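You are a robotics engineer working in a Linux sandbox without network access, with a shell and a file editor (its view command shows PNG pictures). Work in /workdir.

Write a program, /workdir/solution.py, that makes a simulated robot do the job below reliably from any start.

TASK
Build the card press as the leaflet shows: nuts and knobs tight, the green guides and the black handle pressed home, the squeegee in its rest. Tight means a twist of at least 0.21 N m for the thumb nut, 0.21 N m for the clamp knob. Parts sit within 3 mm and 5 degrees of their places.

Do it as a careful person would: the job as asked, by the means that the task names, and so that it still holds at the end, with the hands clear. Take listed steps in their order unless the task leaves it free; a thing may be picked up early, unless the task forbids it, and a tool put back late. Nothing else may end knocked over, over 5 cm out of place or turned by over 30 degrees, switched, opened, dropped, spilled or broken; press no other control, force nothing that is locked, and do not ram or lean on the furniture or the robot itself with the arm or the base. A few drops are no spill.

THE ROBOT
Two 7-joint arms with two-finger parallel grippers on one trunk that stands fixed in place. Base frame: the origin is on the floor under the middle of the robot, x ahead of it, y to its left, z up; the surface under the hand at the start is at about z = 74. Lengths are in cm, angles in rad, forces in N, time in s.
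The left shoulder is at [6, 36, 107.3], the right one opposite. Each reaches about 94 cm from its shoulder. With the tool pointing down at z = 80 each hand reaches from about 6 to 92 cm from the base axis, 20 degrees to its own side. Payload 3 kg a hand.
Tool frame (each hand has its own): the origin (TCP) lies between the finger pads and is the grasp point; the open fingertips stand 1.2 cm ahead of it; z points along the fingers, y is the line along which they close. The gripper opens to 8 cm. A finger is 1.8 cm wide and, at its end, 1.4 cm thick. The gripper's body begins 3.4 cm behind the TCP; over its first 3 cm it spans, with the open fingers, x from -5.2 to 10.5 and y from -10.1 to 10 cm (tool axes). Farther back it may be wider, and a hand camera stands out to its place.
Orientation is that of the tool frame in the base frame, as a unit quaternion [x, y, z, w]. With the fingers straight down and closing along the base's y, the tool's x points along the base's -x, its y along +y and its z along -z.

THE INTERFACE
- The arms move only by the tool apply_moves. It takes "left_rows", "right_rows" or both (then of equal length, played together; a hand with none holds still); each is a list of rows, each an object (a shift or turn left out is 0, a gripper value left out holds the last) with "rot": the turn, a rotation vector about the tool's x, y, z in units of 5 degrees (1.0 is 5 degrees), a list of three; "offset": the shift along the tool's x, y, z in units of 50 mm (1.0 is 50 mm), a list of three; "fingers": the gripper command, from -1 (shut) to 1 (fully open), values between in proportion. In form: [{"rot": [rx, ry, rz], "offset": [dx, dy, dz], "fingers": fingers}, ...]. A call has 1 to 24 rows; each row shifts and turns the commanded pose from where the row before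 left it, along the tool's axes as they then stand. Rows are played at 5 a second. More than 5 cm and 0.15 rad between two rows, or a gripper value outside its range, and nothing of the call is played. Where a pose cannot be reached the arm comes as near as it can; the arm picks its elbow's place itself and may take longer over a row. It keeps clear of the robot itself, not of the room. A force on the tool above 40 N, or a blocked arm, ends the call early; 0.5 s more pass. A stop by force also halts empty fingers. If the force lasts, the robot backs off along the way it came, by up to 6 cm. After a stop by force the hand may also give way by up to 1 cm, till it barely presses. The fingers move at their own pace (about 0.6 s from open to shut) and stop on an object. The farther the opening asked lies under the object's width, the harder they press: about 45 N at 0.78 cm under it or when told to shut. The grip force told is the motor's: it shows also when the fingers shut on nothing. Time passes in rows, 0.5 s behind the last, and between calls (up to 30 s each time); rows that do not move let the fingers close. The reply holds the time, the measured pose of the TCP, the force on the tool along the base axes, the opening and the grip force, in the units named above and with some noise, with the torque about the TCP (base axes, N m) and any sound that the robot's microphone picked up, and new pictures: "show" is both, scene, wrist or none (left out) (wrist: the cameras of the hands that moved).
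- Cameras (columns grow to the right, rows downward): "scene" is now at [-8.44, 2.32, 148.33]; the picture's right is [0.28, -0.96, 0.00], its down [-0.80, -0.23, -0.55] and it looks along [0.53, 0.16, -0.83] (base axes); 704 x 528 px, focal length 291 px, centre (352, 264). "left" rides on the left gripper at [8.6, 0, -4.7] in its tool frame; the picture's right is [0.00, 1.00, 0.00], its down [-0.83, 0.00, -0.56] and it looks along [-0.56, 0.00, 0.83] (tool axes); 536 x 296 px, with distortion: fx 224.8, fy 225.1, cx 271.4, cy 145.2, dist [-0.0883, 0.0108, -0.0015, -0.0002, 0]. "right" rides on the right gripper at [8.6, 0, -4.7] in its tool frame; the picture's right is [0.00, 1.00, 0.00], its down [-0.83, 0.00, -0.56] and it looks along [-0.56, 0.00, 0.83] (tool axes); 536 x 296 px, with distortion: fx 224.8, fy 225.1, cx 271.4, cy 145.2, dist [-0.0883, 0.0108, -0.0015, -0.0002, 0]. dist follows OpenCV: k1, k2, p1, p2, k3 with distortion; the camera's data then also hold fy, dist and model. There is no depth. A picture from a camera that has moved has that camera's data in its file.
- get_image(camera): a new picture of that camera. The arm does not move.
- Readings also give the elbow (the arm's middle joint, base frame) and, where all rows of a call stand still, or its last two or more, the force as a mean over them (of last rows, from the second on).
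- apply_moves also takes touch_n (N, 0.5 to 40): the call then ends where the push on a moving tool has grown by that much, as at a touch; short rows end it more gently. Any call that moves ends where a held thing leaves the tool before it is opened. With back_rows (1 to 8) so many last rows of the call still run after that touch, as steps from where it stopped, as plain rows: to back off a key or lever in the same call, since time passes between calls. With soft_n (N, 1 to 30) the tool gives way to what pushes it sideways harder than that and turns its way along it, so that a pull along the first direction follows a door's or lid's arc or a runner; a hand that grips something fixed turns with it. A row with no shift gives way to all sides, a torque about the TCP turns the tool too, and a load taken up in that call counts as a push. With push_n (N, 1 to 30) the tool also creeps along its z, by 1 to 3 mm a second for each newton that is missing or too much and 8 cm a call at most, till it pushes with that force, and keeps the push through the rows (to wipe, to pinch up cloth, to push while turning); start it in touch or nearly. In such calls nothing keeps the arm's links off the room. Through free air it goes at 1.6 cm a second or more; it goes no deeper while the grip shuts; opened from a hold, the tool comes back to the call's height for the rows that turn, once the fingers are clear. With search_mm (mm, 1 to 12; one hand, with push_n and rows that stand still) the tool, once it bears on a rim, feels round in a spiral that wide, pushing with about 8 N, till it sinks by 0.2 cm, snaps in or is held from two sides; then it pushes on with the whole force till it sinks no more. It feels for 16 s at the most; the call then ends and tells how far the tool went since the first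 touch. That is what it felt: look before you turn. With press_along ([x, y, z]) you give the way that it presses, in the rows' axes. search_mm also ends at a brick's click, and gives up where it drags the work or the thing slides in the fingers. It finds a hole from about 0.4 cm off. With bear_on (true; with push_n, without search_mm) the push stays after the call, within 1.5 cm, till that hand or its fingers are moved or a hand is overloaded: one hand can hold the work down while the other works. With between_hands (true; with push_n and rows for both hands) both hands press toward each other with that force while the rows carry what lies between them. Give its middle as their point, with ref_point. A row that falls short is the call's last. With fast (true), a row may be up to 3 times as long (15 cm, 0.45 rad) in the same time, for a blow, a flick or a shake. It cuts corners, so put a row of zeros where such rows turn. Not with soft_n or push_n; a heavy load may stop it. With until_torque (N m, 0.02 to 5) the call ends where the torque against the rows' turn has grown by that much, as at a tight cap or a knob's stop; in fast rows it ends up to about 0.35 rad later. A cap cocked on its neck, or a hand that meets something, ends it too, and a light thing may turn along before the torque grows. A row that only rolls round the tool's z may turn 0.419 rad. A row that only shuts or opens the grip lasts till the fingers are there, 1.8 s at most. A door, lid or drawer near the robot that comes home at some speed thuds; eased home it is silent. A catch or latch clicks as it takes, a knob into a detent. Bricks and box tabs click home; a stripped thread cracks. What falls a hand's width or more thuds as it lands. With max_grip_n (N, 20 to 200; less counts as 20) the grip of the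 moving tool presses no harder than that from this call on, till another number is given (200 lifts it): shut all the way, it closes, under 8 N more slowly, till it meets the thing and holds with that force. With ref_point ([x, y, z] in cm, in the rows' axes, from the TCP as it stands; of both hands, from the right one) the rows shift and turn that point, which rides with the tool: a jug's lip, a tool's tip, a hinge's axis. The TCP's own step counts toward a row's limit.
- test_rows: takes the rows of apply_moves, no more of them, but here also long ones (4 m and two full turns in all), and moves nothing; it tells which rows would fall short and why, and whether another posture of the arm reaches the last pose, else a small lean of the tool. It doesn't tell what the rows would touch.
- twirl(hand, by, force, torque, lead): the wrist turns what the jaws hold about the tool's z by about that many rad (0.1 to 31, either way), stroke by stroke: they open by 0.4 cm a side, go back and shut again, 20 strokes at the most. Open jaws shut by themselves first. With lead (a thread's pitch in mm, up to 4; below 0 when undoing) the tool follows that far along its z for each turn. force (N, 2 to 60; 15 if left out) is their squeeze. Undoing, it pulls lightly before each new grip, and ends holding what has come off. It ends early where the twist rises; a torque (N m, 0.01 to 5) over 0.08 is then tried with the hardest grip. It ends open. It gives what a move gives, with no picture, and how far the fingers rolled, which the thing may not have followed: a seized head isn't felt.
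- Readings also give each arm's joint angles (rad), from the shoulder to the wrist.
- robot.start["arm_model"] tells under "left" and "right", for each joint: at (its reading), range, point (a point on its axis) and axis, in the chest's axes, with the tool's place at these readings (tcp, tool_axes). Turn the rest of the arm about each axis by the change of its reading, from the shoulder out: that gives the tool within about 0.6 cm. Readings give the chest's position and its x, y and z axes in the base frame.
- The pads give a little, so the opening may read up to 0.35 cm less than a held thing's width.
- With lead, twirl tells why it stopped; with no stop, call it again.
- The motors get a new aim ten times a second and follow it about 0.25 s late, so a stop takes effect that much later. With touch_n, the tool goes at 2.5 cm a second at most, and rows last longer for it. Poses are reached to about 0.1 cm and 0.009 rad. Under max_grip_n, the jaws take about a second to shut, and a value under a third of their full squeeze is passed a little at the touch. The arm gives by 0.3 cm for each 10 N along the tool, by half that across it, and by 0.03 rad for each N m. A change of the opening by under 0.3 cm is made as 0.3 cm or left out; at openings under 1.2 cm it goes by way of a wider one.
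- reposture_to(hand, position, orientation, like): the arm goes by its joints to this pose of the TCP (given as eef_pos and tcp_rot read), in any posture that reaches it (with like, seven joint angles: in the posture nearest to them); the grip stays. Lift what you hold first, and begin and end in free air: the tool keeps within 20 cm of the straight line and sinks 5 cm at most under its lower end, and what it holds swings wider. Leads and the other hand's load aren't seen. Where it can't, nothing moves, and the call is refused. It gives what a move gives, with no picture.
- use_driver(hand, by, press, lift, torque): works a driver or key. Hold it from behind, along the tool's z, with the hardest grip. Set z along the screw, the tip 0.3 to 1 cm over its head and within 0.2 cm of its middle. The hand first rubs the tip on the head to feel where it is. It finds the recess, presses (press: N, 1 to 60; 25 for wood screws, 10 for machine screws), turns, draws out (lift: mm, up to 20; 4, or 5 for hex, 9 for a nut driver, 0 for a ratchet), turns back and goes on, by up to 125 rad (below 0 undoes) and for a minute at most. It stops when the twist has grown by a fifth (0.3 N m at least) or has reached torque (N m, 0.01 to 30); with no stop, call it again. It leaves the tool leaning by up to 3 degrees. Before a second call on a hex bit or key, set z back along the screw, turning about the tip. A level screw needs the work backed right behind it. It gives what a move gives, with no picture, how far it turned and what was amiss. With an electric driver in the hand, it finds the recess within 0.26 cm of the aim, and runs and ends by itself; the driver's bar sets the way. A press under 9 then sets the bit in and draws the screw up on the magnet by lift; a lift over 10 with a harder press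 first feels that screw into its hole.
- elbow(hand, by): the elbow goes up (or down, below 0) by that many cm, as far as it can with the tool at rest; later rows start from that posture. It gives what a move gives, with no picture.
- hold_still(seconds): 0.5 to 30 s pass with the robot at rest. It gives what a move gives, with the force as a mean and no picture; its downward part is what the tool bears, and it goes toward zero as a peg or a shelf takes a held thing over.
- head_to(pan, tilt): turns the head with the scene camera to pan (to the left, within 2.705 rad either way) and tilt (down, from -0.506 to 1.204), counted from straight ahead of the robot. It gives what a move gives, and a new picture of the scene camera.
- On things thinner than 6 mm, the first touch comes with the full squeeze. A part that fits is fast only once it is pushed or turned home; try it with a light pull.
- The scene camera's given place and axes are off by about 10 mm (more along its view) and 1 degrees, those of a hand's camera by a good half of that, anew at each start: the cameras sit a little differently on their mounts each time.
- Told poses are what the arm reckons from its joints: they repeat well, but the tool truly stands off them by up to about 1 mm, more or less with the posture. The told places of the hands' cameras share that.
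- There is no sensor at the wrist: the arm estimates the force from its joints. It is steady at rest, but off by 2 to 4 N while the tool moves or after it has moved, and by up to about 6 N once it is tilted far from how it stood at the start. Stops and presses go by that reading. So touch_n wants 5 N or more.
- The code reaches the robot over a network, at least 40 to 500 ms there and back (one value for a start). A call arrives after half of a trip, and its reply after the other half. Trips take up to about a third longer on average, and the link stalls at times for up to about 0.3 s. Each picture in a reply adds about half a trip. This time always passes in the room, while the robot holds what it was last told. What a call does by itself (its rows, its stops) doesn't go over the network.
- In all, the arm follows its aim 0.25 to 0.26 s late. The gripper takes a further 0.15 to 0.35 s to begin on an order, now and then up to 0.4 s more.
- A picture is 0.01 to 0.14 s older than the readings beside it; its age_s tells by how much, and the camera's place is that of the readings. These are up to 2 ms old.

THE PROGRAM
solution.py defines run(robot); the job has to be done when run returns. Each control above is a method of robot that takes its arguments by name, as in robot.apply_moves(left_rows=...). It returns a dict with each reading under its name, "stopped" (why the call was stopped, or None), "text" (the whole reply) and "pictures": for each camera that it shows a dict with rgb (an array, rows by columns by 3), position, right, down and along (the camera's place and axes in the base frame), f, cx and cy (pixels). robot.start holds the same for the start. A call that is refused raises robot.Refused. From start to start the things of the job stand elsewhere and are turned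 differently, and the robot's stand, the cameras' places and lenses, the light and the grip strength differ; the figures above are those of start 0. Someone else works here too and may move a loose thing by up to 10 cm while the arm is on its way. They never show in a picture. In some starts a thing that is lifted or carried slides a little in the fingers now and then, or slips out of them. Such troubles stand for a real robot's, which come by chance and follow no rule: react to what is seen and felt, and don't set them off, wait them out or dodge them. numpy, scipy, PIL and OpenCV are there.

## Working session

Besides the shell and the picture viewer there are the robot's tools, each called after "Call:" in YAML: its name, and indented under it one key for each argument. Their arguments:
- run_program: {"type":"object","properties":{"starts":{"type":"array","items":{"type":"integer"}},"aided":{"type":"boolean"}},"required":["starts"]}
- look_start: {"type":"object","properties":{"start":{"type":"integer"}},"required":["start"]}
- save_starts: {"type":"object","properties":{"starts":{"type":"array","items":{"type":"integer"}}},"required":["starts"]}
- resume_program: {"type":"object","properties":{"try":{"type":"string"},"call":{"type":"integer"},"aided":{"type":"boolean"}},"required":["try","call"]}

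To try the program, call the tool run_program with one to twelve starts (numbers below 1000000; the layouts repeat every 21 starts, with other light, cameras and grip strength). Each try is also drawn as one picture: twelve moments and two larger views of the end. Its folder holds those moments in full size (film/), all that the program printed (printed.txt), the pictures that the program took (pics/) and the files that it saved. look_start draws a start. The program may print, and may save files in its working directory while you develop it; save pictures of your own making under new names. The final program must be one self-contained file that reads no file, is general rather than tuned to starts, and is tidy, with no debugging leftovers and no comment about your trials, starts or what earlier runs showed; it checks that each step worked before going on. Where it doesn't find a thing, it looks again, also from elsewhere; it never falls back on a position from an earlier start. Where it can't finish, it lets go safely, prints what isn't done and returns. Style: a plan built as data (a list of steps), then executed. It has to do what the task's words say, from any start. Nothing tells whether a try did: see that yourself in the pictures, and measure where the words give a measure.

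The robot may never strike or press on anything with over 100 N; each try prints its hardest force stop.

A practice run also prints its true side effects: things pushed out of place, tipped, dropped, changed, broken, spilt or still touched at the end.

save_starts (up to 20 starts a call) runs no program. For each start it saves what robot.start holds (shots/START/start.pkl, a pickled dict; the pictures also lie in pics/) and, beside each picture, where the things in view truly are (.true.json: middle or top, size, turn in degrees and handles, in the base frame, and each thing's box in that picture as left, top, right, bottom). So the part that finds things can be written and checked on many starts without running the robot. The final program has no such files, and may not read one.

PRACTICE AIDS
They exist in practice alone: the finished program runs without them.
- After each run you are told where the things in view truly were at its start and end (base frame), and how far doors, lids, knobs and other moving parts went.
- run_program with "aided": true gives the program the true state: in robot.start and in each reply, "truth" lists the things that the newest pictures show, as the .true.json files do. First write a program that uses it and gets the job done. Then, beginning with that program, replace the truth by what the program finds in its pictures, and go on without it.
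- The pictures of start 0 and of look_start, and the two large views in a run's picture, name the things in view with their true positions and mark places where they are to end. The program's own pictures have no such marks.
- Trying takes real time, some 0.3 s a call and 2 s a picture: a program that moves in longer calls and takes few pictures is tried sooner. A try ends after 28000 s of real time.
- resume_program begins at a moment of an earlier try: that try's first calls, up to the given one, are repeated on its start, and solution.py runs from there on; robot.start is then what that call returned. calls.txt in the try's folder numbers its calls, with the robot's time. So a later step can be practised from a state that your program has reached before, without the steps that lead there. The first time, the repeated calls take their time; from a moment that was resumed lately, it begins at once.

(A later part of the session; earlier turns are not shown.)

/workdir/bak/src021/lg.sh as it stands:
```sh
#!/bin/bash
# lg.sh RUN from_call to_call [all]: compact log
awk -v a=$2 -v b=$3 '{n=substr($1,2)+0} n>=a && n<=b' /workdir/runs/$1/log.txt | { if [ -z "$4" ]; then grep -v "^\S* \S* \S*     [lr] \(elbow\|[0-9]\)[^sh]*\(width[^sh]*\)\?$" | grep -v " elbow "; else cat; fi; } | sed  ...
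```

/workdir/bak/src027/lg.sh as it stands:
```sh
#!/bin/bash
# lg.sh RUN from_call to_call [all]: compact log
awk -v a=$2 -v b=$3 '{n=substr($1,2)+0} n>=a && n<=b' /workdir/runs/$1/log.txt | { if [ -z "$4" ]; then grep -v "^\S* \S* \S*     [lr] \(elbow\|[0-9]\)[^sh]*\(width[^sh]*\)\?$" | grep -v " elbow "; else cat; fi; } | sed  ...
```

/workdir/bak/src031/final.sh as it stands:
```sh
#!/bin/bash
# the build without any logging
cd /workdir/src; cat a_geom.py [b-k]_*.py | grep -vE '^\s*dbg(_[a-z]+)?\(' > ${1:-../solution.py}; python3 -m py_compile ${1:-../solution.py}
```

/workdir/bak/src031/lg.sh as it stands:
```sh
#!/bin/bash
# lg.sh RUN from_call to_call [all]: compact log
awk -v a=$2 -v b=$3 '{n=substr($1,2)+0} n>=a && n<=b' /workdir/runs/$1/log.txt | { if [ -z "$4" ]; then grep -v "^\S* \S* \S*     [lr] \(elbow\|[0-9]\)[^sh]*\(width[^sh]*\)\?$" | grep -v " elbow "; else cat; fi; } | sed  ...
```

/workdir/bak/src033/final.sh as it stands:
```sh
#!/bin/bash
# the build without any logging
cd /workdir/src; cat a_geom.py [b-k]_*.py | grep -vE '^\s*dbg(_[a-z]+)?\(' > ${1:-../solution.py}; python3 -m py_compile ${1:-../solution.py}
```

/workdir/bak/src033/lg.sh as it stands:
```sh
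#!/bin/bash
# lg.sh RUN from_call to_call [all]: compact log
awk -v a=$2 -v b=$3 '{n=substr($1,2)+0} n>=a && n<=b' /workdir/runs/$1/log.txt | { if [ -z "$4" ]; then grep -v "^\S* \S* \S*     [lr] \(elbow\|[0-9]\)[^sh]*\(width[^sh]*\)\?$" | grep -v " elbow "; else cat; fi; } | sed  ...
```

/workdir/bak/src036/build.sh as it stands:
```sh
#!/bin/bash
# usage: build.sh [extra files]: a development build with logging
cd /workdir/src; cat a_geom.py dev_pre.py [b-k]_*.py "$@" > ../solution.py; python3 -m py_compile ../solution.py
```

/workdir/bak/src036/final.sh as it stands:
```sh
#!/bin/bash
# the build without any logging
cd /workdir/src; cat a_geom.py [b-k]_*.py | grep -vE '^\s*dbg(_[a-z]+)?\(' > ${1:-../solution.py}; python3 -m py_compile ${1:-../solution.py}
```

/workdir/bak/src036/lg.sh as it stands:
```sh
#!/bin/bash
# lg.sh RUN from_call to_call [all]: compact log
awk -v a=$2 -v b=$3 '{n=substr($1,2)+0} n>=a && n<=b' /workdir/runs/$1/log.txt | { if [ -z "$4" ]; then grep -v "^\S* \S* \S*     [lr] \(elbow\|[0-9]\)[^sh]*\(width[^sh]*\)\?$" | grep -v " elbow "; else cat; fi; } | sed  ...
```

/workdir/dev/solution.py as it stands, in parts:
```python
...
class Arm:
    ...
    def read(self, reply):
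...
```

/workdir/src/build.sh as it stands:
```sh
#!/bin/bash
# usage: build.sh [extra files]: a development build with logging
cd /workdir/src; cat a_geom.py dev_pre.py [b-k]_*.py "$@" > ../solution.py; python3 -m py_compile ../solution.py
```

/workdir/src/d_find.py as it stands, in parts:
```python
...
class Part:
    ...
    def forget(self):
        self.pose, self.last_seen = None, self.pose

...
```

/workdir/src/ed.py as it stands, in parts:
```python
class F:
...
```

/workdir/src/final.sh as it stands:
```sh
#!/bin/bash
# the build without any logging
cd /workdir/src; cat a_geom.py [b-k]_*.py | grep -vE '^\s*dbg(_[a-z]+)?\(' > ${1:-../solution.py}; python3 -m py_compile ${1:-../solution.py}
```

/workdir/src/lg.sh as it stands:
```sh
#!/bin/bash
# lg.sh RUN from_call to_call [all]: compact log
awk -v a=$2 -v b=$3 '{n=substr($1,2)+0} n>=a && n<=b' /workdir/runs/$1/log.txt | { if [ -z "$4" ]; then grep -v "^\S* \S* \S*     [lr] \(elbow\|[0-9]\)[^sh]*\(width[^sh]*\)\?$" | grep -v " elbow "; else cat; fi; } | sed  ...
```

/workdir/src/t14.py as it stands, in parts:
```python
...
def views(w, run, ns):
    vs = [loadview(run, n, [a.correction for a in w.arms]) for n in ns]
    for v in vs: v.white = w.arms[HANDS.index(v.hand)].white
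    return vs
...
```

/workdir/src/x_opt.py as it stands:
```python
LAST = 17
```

View /workdir/v/a.png

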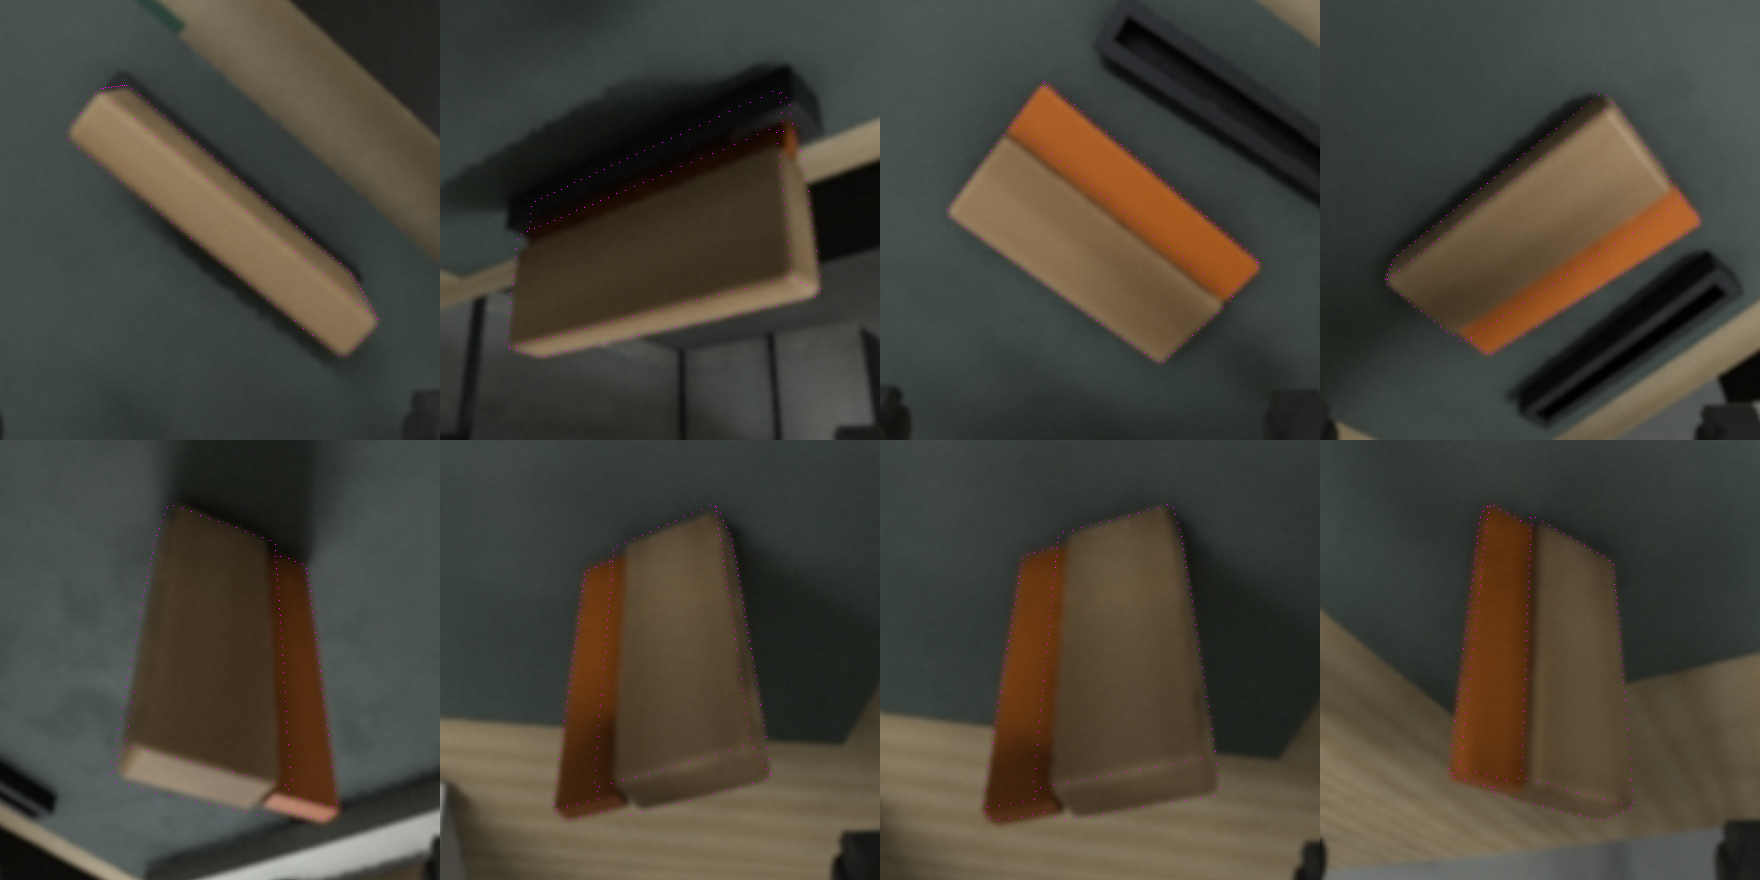

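```bash
cd /workdir/src && cat > e.py <<'E'
from ed import F
with F('f_world.py') as r:
    r('''        """Fit a part anew to close views. If they do not show it there, its place is unknown again."""
''', '''        """Fit a part anew to close views. If they do not show it there, its place is unknown again. A weak
        fit is believed once it has come up for the third time."""
''')
    r('''        if score < (0.27 if kind.vivid else 0.36):
            part.forget()
''', '''        needed = 0.27 if kind.vivid or kind.colour == "wood" else 0.36
        part.weak_fits += 0.75 * needed < score < needed
        if score < needed * (0.75 if part.weak_fits > 2 else 1):
            part.forget()
''')
with F('d_find.py') as r:
    r('''    put there; drags: the shifts by which it has been dragged."""
''', '''    put there; weak_fits: how often it has shown only weakly since it was last held; drags: the shifts by
    which it has been dragged."""
''')
    r('''    placings: int = 0
''', '''    placings: int = 0
    weak_fits: int = 0
''')
with F('h_skill.py') as r:
    r('''        arm.load, arm.source, part.pose = part, part.pose, None
''', '''        arm.load, arm.source, part.pose, part.weak_fits = part, part.pose, None, 0
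''')
E
python3 e.py && cat k_run.py x_run.py res.py; grep -n "" ../runs/039_start447/calls.txt | sed -n 733,742p | cut -c1-150; W=200 ./lg.sh 039_start458 160 176; W=200 ./lg.sh 039_start460 202 243
```

```text
# ---------------------------------------------------------------- the leaflet

PLAN = [*(Step("block", (10.5, 10.5 * side, 0.99), 4.4) for side in SIDES),
        Step("beam", (9.2, 0, 1.01), 1.9),
        *(Step("cover", (10.5, 10.5 * side, 2.41), 2.45) for side in SIDES),
        *(Step("nut", (12.6, 10.5 * side, 3.83), 1.57, "screw", pitch=1.25) for side in SIDES),
        *(Step("guide", hole + 0.21 * Z, 1.1, "press") for hole in GUIDE_HOLES),
        Step("screen", (-0.9, 0, 1.2), 1.8),
        Step("bar", (7.9, 0, 2.42), 2.4, on="beam", yaw=90),
        *(Step("knob", (7.9, 5.5 * side, 4.08), 1.52, "clamp", on="bar", pitch=1) for side in SIDES),
        Step("handle", (-7.9, 0, 4.02), 1.15, "press", on="screen"),
        Step("squeegee", (-13, 0, 3.68), 1.1)]
ATTEMPTS = 10


def persist(builder, action, recover):
    """Do something till it works, recovering after each setback. Tells whether it did."""
    for attempt in range(ATTEMPTS):
        try:
            if attempt and recover:
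                builder.recover()
            action()
            return True
        except (Setback, builder.robot.Refused) as setback:
            dbg('SETBACK', setback)
            print("Setback:", setback)
    return False


def run(robot):
    builder, steps = Builder(robot), list(PLAN)
    if persist(builder, lambda: builder.prepare(PLAN), recover=False):
        while steps and persist(builder, lambda: builder.build(steps[0]), recover=True):
            print("In place:", steps.pop(0).name)
        persist(builder, builder.free_hands, recover=False)
        for arm in builder.arms:
            persist(builder, lambda: builder.park(arm), recover=False)
    print("Not done: " + ", ".join(step.name for step in steps) if steps else "The card press is built.")


_build, _prepare, _run = Builder.build, Builder.prepare, run
def _b(self, step):
    number = [s is step for s in _PLAN].index(True)
    if _D.get('step') != number: dbg_checkpoint(self, number)
    _D['step'] = number; _D['w'] = self
    _build(self, step)
def _p(self, plan):
    if self.robot.start['clock'] > 1: dbg_restore(self)
    else: _prepare(self, _PLAN)
Builder.build, Builder.prepare, _PLAN = _b, _p, list(PLAN)
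def run(robot):
    first = 0
    if robot.start['clock'] > 1:
        state = _pk.loads(__import__('base64').b64decode(_RESUME)); first = state['number']
        robot.start.setdefault('arm_model', state['model'][0]); robot.start.setdefault('chest position', state['model'][1])
    PLAN[:] = _PLAN[first:LAST]
    global print
    print = lambda *a, _print=print, **k: _print(*a, **k) if 'file' in k or a[0] != 'In place:' else None
    _run(robot)
import sys, base64, pickle
# usage: res.py run step [LAST]: writes x_opt.py for resuming
d = open('/workdir/runs/%s/ck%s.pkl' % (sys.argv[1], sys.argv[2]), 'rb').read()
open('x_opt.py', 'w').write('LAST = %s\n_RESUME = %r\n' % (sys.argv[3] if len(sys.argv) > 3 else 17, base64.b64encode(d)))
print('call', pickle.loads(d)['calls'])
733:733 2123.9 s apply_moves
734:734 2124.7 s apply_moves
735:735 2126.6 s apply_moves
736:736 2127.8 s apply_moves
737:737 2129.0 s apply_moves
738:738 2131.3 s apply_moves
739:739 2132.1 s apply_moves
740:740 2136.6 s apply_moves
741:741 2137.3 s apply_moves
742:742 2141.3 s apply_moves
161 measure cover 0.63 [0.71 0.61 0.52] [ 50.58 -26.99 74.9 ] tilt 23.7/-107 yaw 163.3 moved [0.01 0.01 0.03] mid [ 50.58 -26.99 74.9 ]
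161 follow [-0.01 -0.02 0.02 -0.23 0.12 0.09] 0.52
163 l 6 {'touch_n': 8} [ 50.47 -27.05 76.23] e [-0.08 0.02 -0.07] [ 0.2 0.3 -0.1] F [-1. -1. 1.] w 7.94 0 J57/69/-3
166 grip cover [0.64 0.56 0.8 ] [0.05 0.02 1.59] change [ 0.04 -0.07 0.26] [ 1.1 12.2 0.5]
168 grip cover [0.81 0.8 0.32] [0.05 0.02 1.59] change [ 0. -0. -0.] [-0.1 0.9 0.1]
168 track [0.72 0.72] [ 0.05 0.05 0. -0. 0. 0.06] False
170 l 12 {'touch_n': 9} [63.92 29.19 82.08] e [-0.04 -0.14 1.35] [ 0.3 -0.1 -0. ] F [ 4. -2. 2.] w 6.3 44 J-10/31/12 stop9: touch
170 inserted [ 0.04 0.14 1.34 -0.29 0.07 -0.03]
171 l 5 {'push_n': 10, 'search_mm': 3, 'press_along': [0.5401315467088821, -0.006948354366072662, 0.8415519191478764]} [63.95 29.19 82.05] e [ 0.03 0. -0.03] [ 0.1 0. -0.3] F [1. 0. 4.] w 6.3 44 J-11/
171 searched [ 0.01 0.13 1.31 -0.39 0.06 -0.29]
172 l 6 {'touch_n': 9} [63.95 29.2 82.04] e [-0.01 -0.13 1.31] [ 0.5 -0.4 -0.4] F [2. 0. 3.] w 6.3 44 J-11/31/12 stop3: touch
172 SETBACK the cover does not go in
202 track [0.82 0.82] [-0.03 -0. -0.01 0. -0. -0.14] False
202 measure nut 0.77 [0.7 0.67] [66.01 17.49 80.72] tilt 0.0/96 yaw -18.8 moved [-0.04 -0.02 0.02] mid [66.01 17.49 80.47]
202 miss nut [ 0.01 -0.02 0.03 -0. 0. 0. ] [66.0, 17.5, 80.5]
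202 RESULT nut [0.02 0.03 0. 0. ]
202 memory 347
202 === STEP 6 nut
202 plan nut [35.7 19.22 75.15] tilt 12.7/173 yaw -57.6 -> right cost 13.5 direct inf grasp [0. 0. 0.8] off 0 w 2.8 tooltilt 13 yaw -156
202 miss nut [-30.31 -19.35 -5.55 -1.42 -12.63 0. ] [66.0, 17.5, 80.5]
202 plan nut [35.7 19.22 75.15] tilt 12.7/173 yaw -57.6 -> right cost 13.5 direct inf grasp [0. 0. 0.8] off 0 w 2.8 tooltilt 13 yaw -156
208 measure nut 0.57 [0.55 0.59] [35.65 19.32 75.15] tilt 12.1/175 yaw 173.3 moved [-0.05 0.09 0. ] mid [35.7 19.31 74.9 ]
208 plan nut [35.65 19.32 75.15] tilt 12.1/175 yaw 173.3 -> right cost 13.5 direct inf grasp [0. 0. 0.8] off 0 w 2.8 tooltilt 12 yaw -154
210 measure nut 0.57 [0.55 0.58 0.57] [35.65 19.32 75.15] tilt 11.9/174 yaw 171.2 moved [-0. 0. -0.] mid [35.7 19.31 74.9 ]
210 follow [ 0. 0. -0. 0.17 -0.2 0. ] 0.55
212 r 6 {'touch_n': 8} [35.48 19.39 75.91] e [-0.01 0.06 -0.02] [-0. 0.1 0.1] F [ 2. 1. -0.] w 4.2 0 J58/41/5
215 grip nut [0.65 0.66 0.66] [0.02 0.02 0.78] change [ 0.03 -0.04 0. ] [-0. -0.2 -0. ]
215 rest [-0.02 0.01 1. ] tilt 0.0/-134 yaw -32.0
217 grip nut [0.54 0.57 0.16] [0.02 0.01 0.79] change [ 0. -0. 0.] [0. 0.1 0. ]
218 r 6 {'touch_n': 7} [57.51 4.07 76.7 ] e [0. 0.06 0.03] [0.2 0.1 0.3] F [-0. -2. 2.] w 2.67 28 J44/44/-6
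220 miss nut [ -8.47 -34.48 -4.84 -0. 0. 0. ] [66.0, 17.5, 80.5]
220 plan nut [57.5 4.05 75.86] tilt 0.0/121 yaw 58.3 -> left cost 0.0 direct 0.0 grasp [0. 0. 0.55] off 0 w 2.8 tooltilt 0 yaw 28
225 measure nut 0.75 [0.73 0.67] [57.54 4.04 75.91] tilt 0.0/110 yaw 66.2 moved [ 0.04 -0.01 0.06] mid [57.54 4.04 75.66]
225 plan nut [57.54 4.04 75.91] tilt 0.0/110 yaw 66.2 -> left cost 0.0 direct 0.0 grasp [0. 0. 0.55] off 0 w 2.8 tooltilt 0 yaw 171
228 measure nut 0.78 [0.72 0.67 0.77] [57.54 4.04 75.91] tilt 0.0/-86 yaw 66.2 moved [ 0. 0.01 -0.01] mid [57.54 4.04 75.66]
228 follow [ 0.01 -0. -0.01 0. -0. -0. ] 0.77
230 l 6 {'touch_n': 8} [57.48 4.08 76.3 ] e [-0.06 0.04 -0.16] [ 0.3 0.3 -0.2] F [-2. 0. -1.] w 4.2 0 J5/43/26
233 grip nut [0.81 0.85 0.42] [ 0.13 -0.02 0.39] change [ 0.06 -0.05 0. ] [0. 0.2 0. ]
236 grip nut [0.72 0.75 0.13] [ 0.18 -0.01 0.4 ] change [0.06 0.01 0. ] [-0. 0.2 -0. ]
236 track [0.87 0.87] [ 0.02 -0.01 0.01 0. 0. -0.06] False
238 l 8 {'touch_n': 9} [66.18 38.73 82.67] e [0.01 0.09 1.56] [ 0. -0. 0.3] F [-3. 2. -0.] w 2.55 28 J15/31/-17 stop5: touch
238 inserted [-0.06 0.06 1.56 0.04 0.02 0.28]
239 l 5 {'push_n': 10, 'search_mm': 3, 'press_along': [0.014271376294225308, 0.002907910497196658, 0.9998939303122152]} [66.06 38.55 82.3 ] e [-0.12 -0.18 -0.37] [ 0.2 -0.8 -0.7] F [ 0. 1. -0.] w 2.55
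239 searched [ 0. -0.14 1.19 0.78 -0.38 -0.39]
239 SETBACK the nut does not go in
```

```bash
cd /workdir/src && python3 res.py 039_start447 16 && ./build.sh x_run.py x_opt.py
```

```text
call 658
```

Call:
resume_program:
  try: "039_start447"
  call: 737
  aided: true

```text
start 447: the program ran to its end; ended at 2339 s after 91 calls; force stops 1, the hardest at 49 N; side effects: none; picture: runs/040_start447/film.png
truly, at the start (base frame, cm): bearing block middle [53.3, 1.7, 75.9], turned 87.0 degrees; bearing cover middle [47.7, -16.6, 75.3], turned -16.0 degrees; bearing block middle [41.1, -27.3, 75.0], turned -80.0 degrees; bearing cover middle [28.5, -26.1, 75.1], turned -28.0 degrees; hinge beam middle [36.5, 47.0, 77.1], turned -90.0 degrees; small screen middle [51.0, 47.0, 76.3], turned -90.0 degrees; clamp bar middle [60.5, -11.9, 75.3], turned -143.0 degrees; card squeegee middle [30.0, 47.0, 77.8], turned -90.0 degrees; thumb nut middle [26.1, -5.0, 74.9], turned 111.0 degrees; thumb nut middle [42.6, -6.1, 75.6], turned -101.0 degrees; clamp knob middle [37.0, -14.5, 75.8], turned 53.0 degrees; clamp knob middle [47.6, -26.8, 75.3], turned -5.0 degrees; screen guide middle [25.1, 2.6, 75.3], turned 130.0 degrees; screen guide middle [28.1, -14.9, 76.0], turned 167.0 degrees; screen guide middle [48.6, -9.8, 76.0], turned 16.0 degrees; screen guide middle [31.0, -19.7, 76.8], turned -90.0 degrees
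truly, at the end (base frame, cm): bearing block middle [53.9, 7.5, 77.9], turned 90.0 degrees; bearing cover middle [53.9, 7.5, 79.3], turned -90.0 degrees; bearing block middle [53.8, 28.5, 77.9], turned -89.0 degrees; bearing cover middle [53.8, 28.5, 79.3], turned -90.0 degrees; hinge beam middle [51.4, 18.0, 79.1], turned -90.0 degrees; small screen middle [42.3, 18.0, 78.7], turned -90.0 degrees; clamp bar middle [51.2, 18.0, 79.3], turned -90.0 degrees; card squeegee middle [30.2, 18.1, 79.8], turned -90.0 degrees; thumb nut middle [55.9, 28.5, 80.5], turned -150.0 degrees; thumb nut middle [55.9, 7.5, 80.5], turned 147.0 degrees; clamp knob middle [51.2, 12.5, 80.7], turned 83.0 degrees; clamp knob middle [51.2, 23.5, 80.7], turned 0.0 degrees; screen guide middle [33.6, 23.5, 77.4], turned 64.0 degrees; screen guide middle [37.8, 8.2, 77.4], turned -172.0 degrees; screen guide middle [33.6, 12.5, 77.4], turned 21.0 degrees; screen guide middle [37.8, 27.8, 77.4], turned -76.0 degrees
Setback: the left hand did not get there: stopped in row 4 (left hand): the force on the tool passed its limit at 49 N (the readings are from after the stop); the commanded pose is now the measured one
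The card press is built.
```

```bash
cd /workdir/src; W=200 ./lg.sh 040_start447 0 2000 | head -50
```

```text
658 memory 188
658 === STEP 16 squeegee
658 plan squeegee [29.96 46.99 78.53] tilt 0.0/-131 yaw -0.0 -> left cost 5.9 direct 1.9 grasp [ 0. -0.1 1.28] off 20 w 1.6 tooltilt 20 yaw 90
658 miss squeegee [ 0.01 29. -1.99 0. -0. -0.64] None
658 plan squeegee [29.96 46.99 78.53] tilt 0.0/-131 yaw -0.0 -> left cost 5.9 direct 1.9 grasp [ 0. -0.1 1.28] off 20 w 1.6 tooltilt 20 yaw 90
659 r 20 [ 75.71 -19.89 86. ] e [ 35.71 38.11 -17.94] [ 4.9 23.8 20.9] F [ 1. -0. -1.] w 7.99 0 J4/72/21 right hand out of reach, approached as far as the arm can: row 5 (row 5: the arm is stretched; 
662 l 9 {'width': 8} [47.7 52.18 85.81] e [15.63 4.05 -0.66] [ 74.8 50.7 150.2] F [ 0. -1. 1.] w 7.99 0 J-24/27/1 
662 SETBACK the left hand did not get there: stop4: the force on the tool passed its limit at 49 N (the readings are from after the stop)
663 l 3 [47.76 52.06 88.78] e [-0.02 -0. -0.03] [ 0.2 -0.1 -0.2] F [-1. -2. 0.] w 7.1 0 J-24/23/1 
664 l 21 [ 40.11 74.01 103.9 ] e [ 0.11 0.01 -0.04] [-0.1 -0.2 -0.5] F [ 1. -2. 0.] w 7.1 0 J-30/-5/-18 
665 r 18 {'width': 8} [22.63 8.04 92.21] e [ 0.08 -0.2 0.13] [-0.4 0.4 0.1] F [-2. -0. -0.] w 7.99 0 J-23/-21/94 
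667 r 1 v0 [22.6 8.07 92.17] e [-0.05 0.04 0.01] [-0. -0. -0.] F [-0. 1. -1.] w 7.99 0 J-25/-12/96 
668 r 7 {'width': 8} [44.9 8.26 93.56] e [-0.03 0.01 0.08] [ 0.1 0.1 -0.1] F [-0. -1. 1.] w 7.99 0 J-90/-36/126 
670 r 1 v1 [44.89 8.18 93.51] e [-0.02 0.02 -0.04] [0. 0. 0.1] F [ 0. 1. -2.] w 7.99 0 J-114/-25/156 
671 r 6 [ 44.86 8.27 107.4 ] e [-0.04 0.1 0.1 ] [-0. -0.1 -0. ] F [-1. -0. -3.] w 7.99 0 J-99/-20/137 
672 r reposture_to {'position': [46.0, -36.0, 107.3], 'orientation': [0, 1, 0, 0], 'like': [0.04206, -0.25028, -0.00297, 2.28062, -0.0014, 1.10828, 0.03665]} [ 46.02 -35.95 107.31] e [ 1.12 -44.12 0.0
673 r 13 {'width': 8} [54.41 8.38 92.09] e [-0.15 0. -0.04] [0.1 0. 0.2] F [-1. -1. -0.] w 7.99 0 J17/32/29 
674 r 1 v2 [54.41 8.33 92.11] e [-0.15 -0.04 -0.02] [0.1 0. 0.2] F [-1. -1. -0.] w 7.99 0 J17/31/29 
675 r 6 {'width': 8} [60.88 -7.66 93.35] e [-0.09 -0.05 -0.08] [0.1 0.3 0.4] F [-1. 0. -1.] w 7.99 0 J0/34/30 
676 r 1 v3 [60.91 -7.64 93.39] e [-0.05 -0.02 -0.04] [0.1 0.2 0.2] F [-1. 0. -1.] w 7.99 0 J0/35/30 
677 r 6 {'width': 8} [44.99 -7.76 93.48] e [ 0.02 -0.06 -0.02] [0.2 0.2 0.2] F [-1. 1. -1.] w 7.99 0 J-4/11/36 
678 r 1 v4 [45. -7.74 93.48] e [ 0.03 -0.04 -0.02] [0.1 0.2 0.2] F [-1. 1. -2.] w 7.99 0 J-3/11/36 
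679 r 6 {'width': 8} [28.94 -7.8 93.44] e [-0.02 -0.03 -0.03] [0.1 0.2 0.1] F [ 1. -0. -1.] w 7.99 0 J2/-15/44 
680 r 1 v5 [28.95 -7.77 93.47] e [-0.01 0. -0. ] [0.1 0.2 0.2] F [ 1. 0. -1.] w 7.99 0 J2/-15/44 
681 r 6 {'width': 8} [ 32.17 -23.79 93.4 ] e [-0.06 -0.08 0.07] [ 0. 0.1 -0.1] F [-3. 1. -3.] w 7.99 0 J-8/-16/28 
682 r 1 v6 [ 32.17 -23.78 93.4 ] e [-0.07 -0.08 0.07] [-0.1 0.1 -0. ] F [-3. 1. -3.] w 7.99 0 J-8/-16/28 
683 r 5 {'width': 8} [ 45.08 -23.72 93.48] e [0.04 0.01 0.04] [-0. 0.2 0. ] F [-1. 0. -2.] w 7.99 0 J-12/-1/27 
684 r 1 v7 [ 45.09 -23.71 93.46] e [0.05 0.02 0.02] [-0. 0.1 -0.1] F [-1. 0. -2.] w 7.99 0 J-12/-1/27 
685 r 6 {'width': 8} [ 61.04 -23.66 93.46] e [ 0.01 -0.02 -0.03] [0. 0.3 0. ] F [-1. 1. -2.] w 7.99 0 J-11/25/25 
686 r 1 v8 [ 61.03 -23.66 93.5 ] e [-0. -0.02 0. ] [ 0. 0.1 -0.1] F [-1. 1. -2.] w 7.99 0 J-11/25/25 
687 l 7 {'width': 8} [29.33 59.6 93.13] e [ 0. 0.06 -0.06] [-0.1 -0.1 -0.4] F [-1. -1. 1.] w 7.99 0 J-29/-16/-11 
688 l 1 v9 [29.36 59.61 93.13] e [ 0.03 0.07 -0.06] [-0.2 -0. -0.4] F [-1. -2. 1.] w 7.99 0 J-29/-15/-11 
689 l 9 {'width': 8} [45.33 59.47 93.19] e [ 0.07 -0.1 0.02] [-0.1 -0. -0.4] F [ 0. -2. 2.] w 7.99 0 J-22/6/-6 
690 l 1 v10 [45.31 59.49 93.16] e [ 0.04 -0.07 -0.02] [-0.1 -0.1 -0.4] F [ 0. -2. 1.] w 7.99 0 J-22/6/-6 
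691 l 6 {'width': 8} [61.36 59.57 93.12] e [ 0.08 -0.09 0.03] [-0.2 -0. -0.3] F [-1. -2. 0.] w 7.99 0 J-19/29/-3 
692 l 1 v11 [61.3 59.6 93.13] e [ 0.02 -0.06 0.04] [-0.1 -0.1 -0.4] F [-1. -2. 0.] w 7.99 0 J-19/28/-3 
693 l 6 {'width': 8} [61.18 43.71 93.12] e [-0.11 -0.02 -0.04] [ 0. -0.1 -0.4] F [-1. -2. 1.] w 7.99 0 J-9/22/2 
694 l 1 v12 [61.2 43.75 93.11] e [-0.09 0.02 -0.05] [-0.1 -0.1 -0.4] F [-1. -2. 1.] w 7.99 0 J-9/22/2 
695 l 6 {'width': 8} [45.26 43.67 93.16] e [-0.03 0. -0.02] [-0.1 -0.3 -0.4] F [ 0. -3. 0.] w 7.99 0 J-11/-2/1 
696 l 1 v13 [45.25 43.67 93.14] e [-0.04 -0. -0.04] [-0.1 -0.1 -0.4] F [ 0. -3. 0.] w 7.99 0 J-11/-2/1 
697 l 9 {'width': 8} [32.47 43.57 92.99] e [-0.02 -0.01 0.02] [-0. -0.1 -0.2] F [-1. -2. 1.] w 7.99 0 J-14/-16/2 
698 l 1 v14 [32.47 43.6 93.01] e [-0.02 0.02 0.04] [-0.1 -0.1 -0.2] F [-1. -2. 1.] w 7.99 0 J-14/-16/2 
699 l 9 {'width': 8} [32.51 27.57 92.97] e [-0.02 -0.03 -0.01] [ 0.3 0.1 -0.1] F [-1. -2. -0.] w 7.99 0 J-1/-16/15 
700 l 1 v15 [32.51 27.59 92.95] e [-0.02 -0.02 -0.03] [ 0.2 -0. -0.1] F [-1. -2. -0.] w 7.99 0 J-1/-16/15 
701 l 5 {'width': 8} [45.43 27.59 93.15] e [ 0.08 -0.02 -0. ] [ 0. 0.2 -0.2] F [-0. -3. 1.] w 7.99 0 J-4/-1/14 
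702 l 1 v16 [45.37 27.58 93.16] e [ 0.01 -0.02 0.01] [ 0.1 0.2 -0.2] F [-0. -3. 1.] w 7.99 0 J-4/-1/14 
703 l 5 {'width': 8} [55.05 27.68 92.01] e [-0. -0.01 -0.02] [-0.1 0.2 -0.1] F [-1. -1. 0.] w 7.99 0 J-4/5/13 
704 l 1 v17 [55.01 27.67 92. ] e [-0.04 -0.02 -0.03] [-0.1 0.1 -0.1] F [-1. -1. 1.] w 7.99 0 J-4/5/13 
704 track [0.77 0.77] [ 0. -0.11 -0. 0. -0. -0.4 ] False
704 found squeegee 1 0.47 [43.14 47.45 75.63] tilt 90.0/120 yaw 175.4;
```

View /workdir/runs/040_start447/film.png

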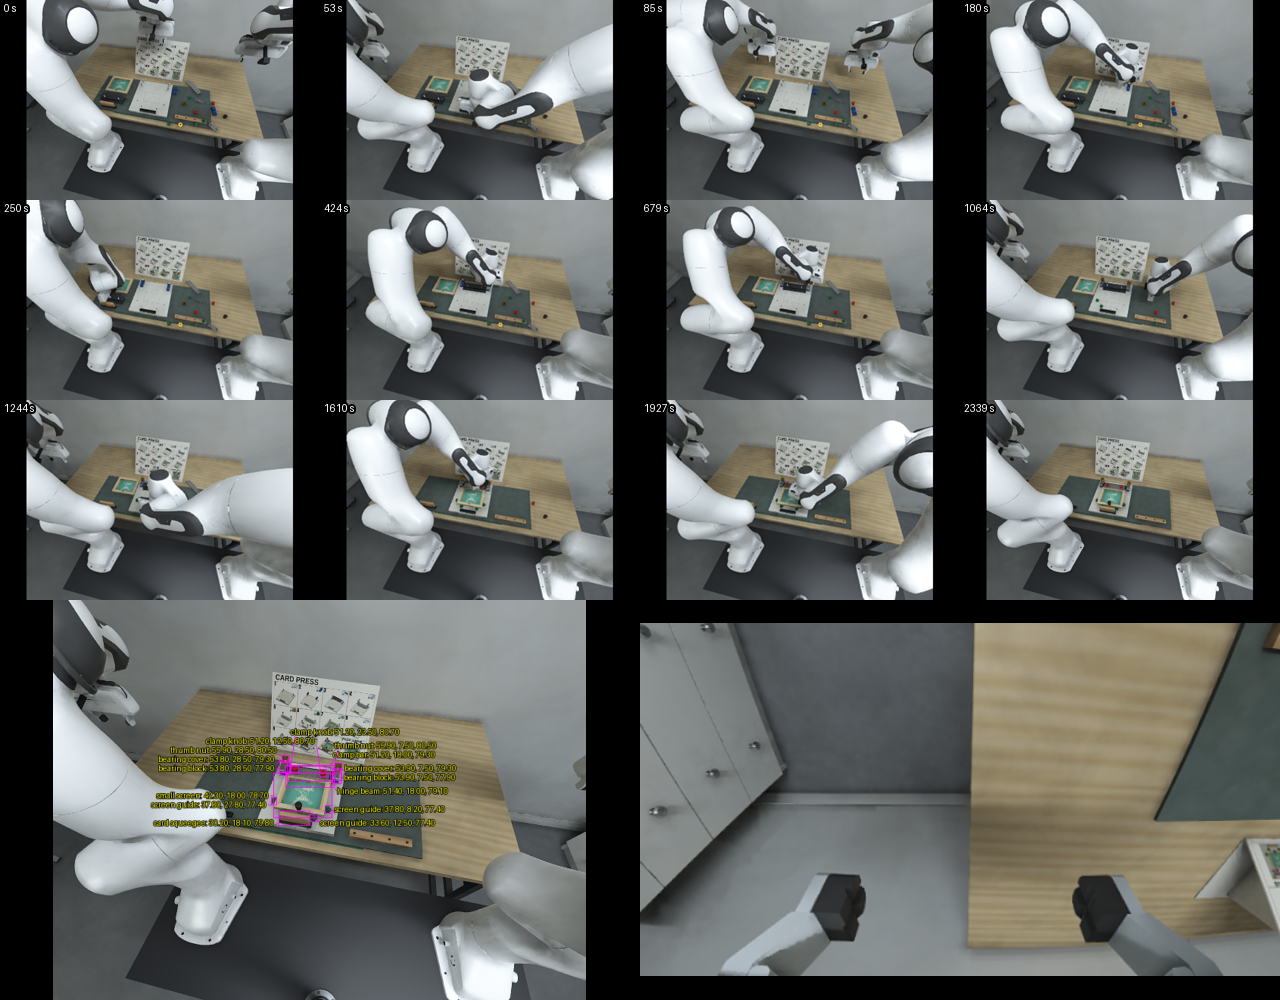

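```bash
cd /workdir/src && W=180 ./lg.sh 040_start447 704 2000 | grep -E "measure|follow|rest|RESULT|grip|inserted"; for r in 449 460; do grep -n "passed its limit" ../runs/039_start$r/log.txt | cut -c1-420; done
```

```text
708 measure squeegee 0.48 [0.61 0.52] [43.15 47.43 75.6 ] tilt 90.0/120 yaw -158.8 moved [ 0.01 -0.02 -0.03] mid [43.53 46.76 75.6 ]
712 measure squeegee 0.46 [0.51 0.56] [43.14 47.39 75.61] tilt 90.0/120 yaw 136.4 moved [-0.01 -0.04 0.01] mid [43.53 46.72 75.61]
714 measure squeegee 0.47 [0.49 0.56 0.58] [43.15 47.41 75.6 ] tilt 90.0/120 yaw 156.8 moved [ 0. 0.01 -0.01] mid [43.53 46.73 75.6 ]
714 follow [-0.01 0.01 0.01 0.09 -0. -0. ] 0.58
717 l 1 {'max_grip_n': 200, 'width': 0} [47.11 48.82 76.48] e [-0.03 0.03 0.03] [ 0.2 -0.1 -0.2] F [ 0. -1. 1.] w 5.48 26 J-26/38/6 
719 grip squeegee [0.54 0.54 0.54] [2.3 0.76 3.58] change [-0. 0.01 0.02] [ 0.5 -0.3 -0.2]
719 rest [0.9 0.78 4.95] tilt 90.0/90 yaw 179.8
721 grip squeegee [0.48 0.49 0.28] [2.27 0.76 3.6 ] change [-0.03 0.01 0.02] [ 0.2 -0.4 0.1]
728 measure squeegee 0.31 [0.41 0.32] [50.49 49.86 79.8 ] tilt 90.0/32 yaw 121.6 moved [-0.06 0.16 0.03] mid [49.83 49.45 79.8 ]
730 measure squeegee 0.37 [0.42 0.31 0.59] [50.5 49.83 79.8 ] tilt 90.0/31 yaw 121.0 moved [ 0.02 -0.02 -0. ] mid [49.84 49.43 79.8 ]
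730 follow [-0.03 -0. 0. 0. -0.63 0. ] 0.59
733 l 1 {'max_grip_n': 200, 'width': 0} [51.55 50.41 79.96] e [-0.01 -0.06 -0.03] [-0.1 -0.2 0.1] F [-1. -2. 1.] w 1.59 26 J-48/48/31 
735 grip squeegee [0.67 0.68 0.53] [-0.76 0.06 1.02] change [-0.13 0.12 -0. ] [-0. -0. 0.1]
738 grip squeegee [0.49 0.7 0.7 ] [-0.61 0.07 0.84] change [ 0.16 0.01 -0.18] [0.1 2.3 0.2]
740 inserted [-0.06 0.1 0.32 -0.34 -0.1 0.26]
748 measure squeegee 0.8 [0.83 0.57] [30.2 18.1 80.55] tilt 0.0/173 yaw -179.6 moved [-0. 0.07 -0.2 ] mid [30.2 18.1 79.78]
748 RESULT squeegee [0.17 0.03 0. 0.05]
331:[209 474 780]     l 1 {'max_grip_n': 200, 'width': 0}  [62.93 -0.47 76.44] e [-0.05  0.    0.02] [-0.1 -0.   0. ] F [-2.  0.  0.] T [ 0.17 -0.06  0.09] w 2.53 34 J44/48/-12 stops so far: 1, the hardest at 40 N stopped in row 1 (left hand): the force on the tool passed its limit at 40 N (the readings are from after the stop); the commanded pose is now the measured one
614:[393 1073 1483]     l 21 {'touch_n': 29}  [43.8  33.54 80.33] e [ 0.01 -0.    1.84] [-0.1  0.4 -0.2] F [-2.  1.  0.] T [-0.16 -0.05 -0.06] w 0.76 2 J36/11/-27 heard: snap stops so far: 1, the hardest at 40 N stopped in row 12 (left hand): the force on the tool passed its limit at 40 N (the readings are from after the stop); the commanded pose is now the measured one
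```

```bash
cd /workdir/src && ./final.sh; cd /workdir; grep -c dbg solution.py; awk 'length>120' solution.py | wc -l; wc -l solution.py; python3 -c "import ast;ast.parse(open('solution.py').read())"; python3 -m pyflakes solution.py 2>&1 | head; cp solution.py bak/solution_041.py; rm -rf bak/src041; cp -r src bak/src041; df -h /workdir | tail -1
```

```text
0
0
2062 solution.py
python3.13: No module named pyflakes
/dev/vda        252G   11G   71G  13% /
```

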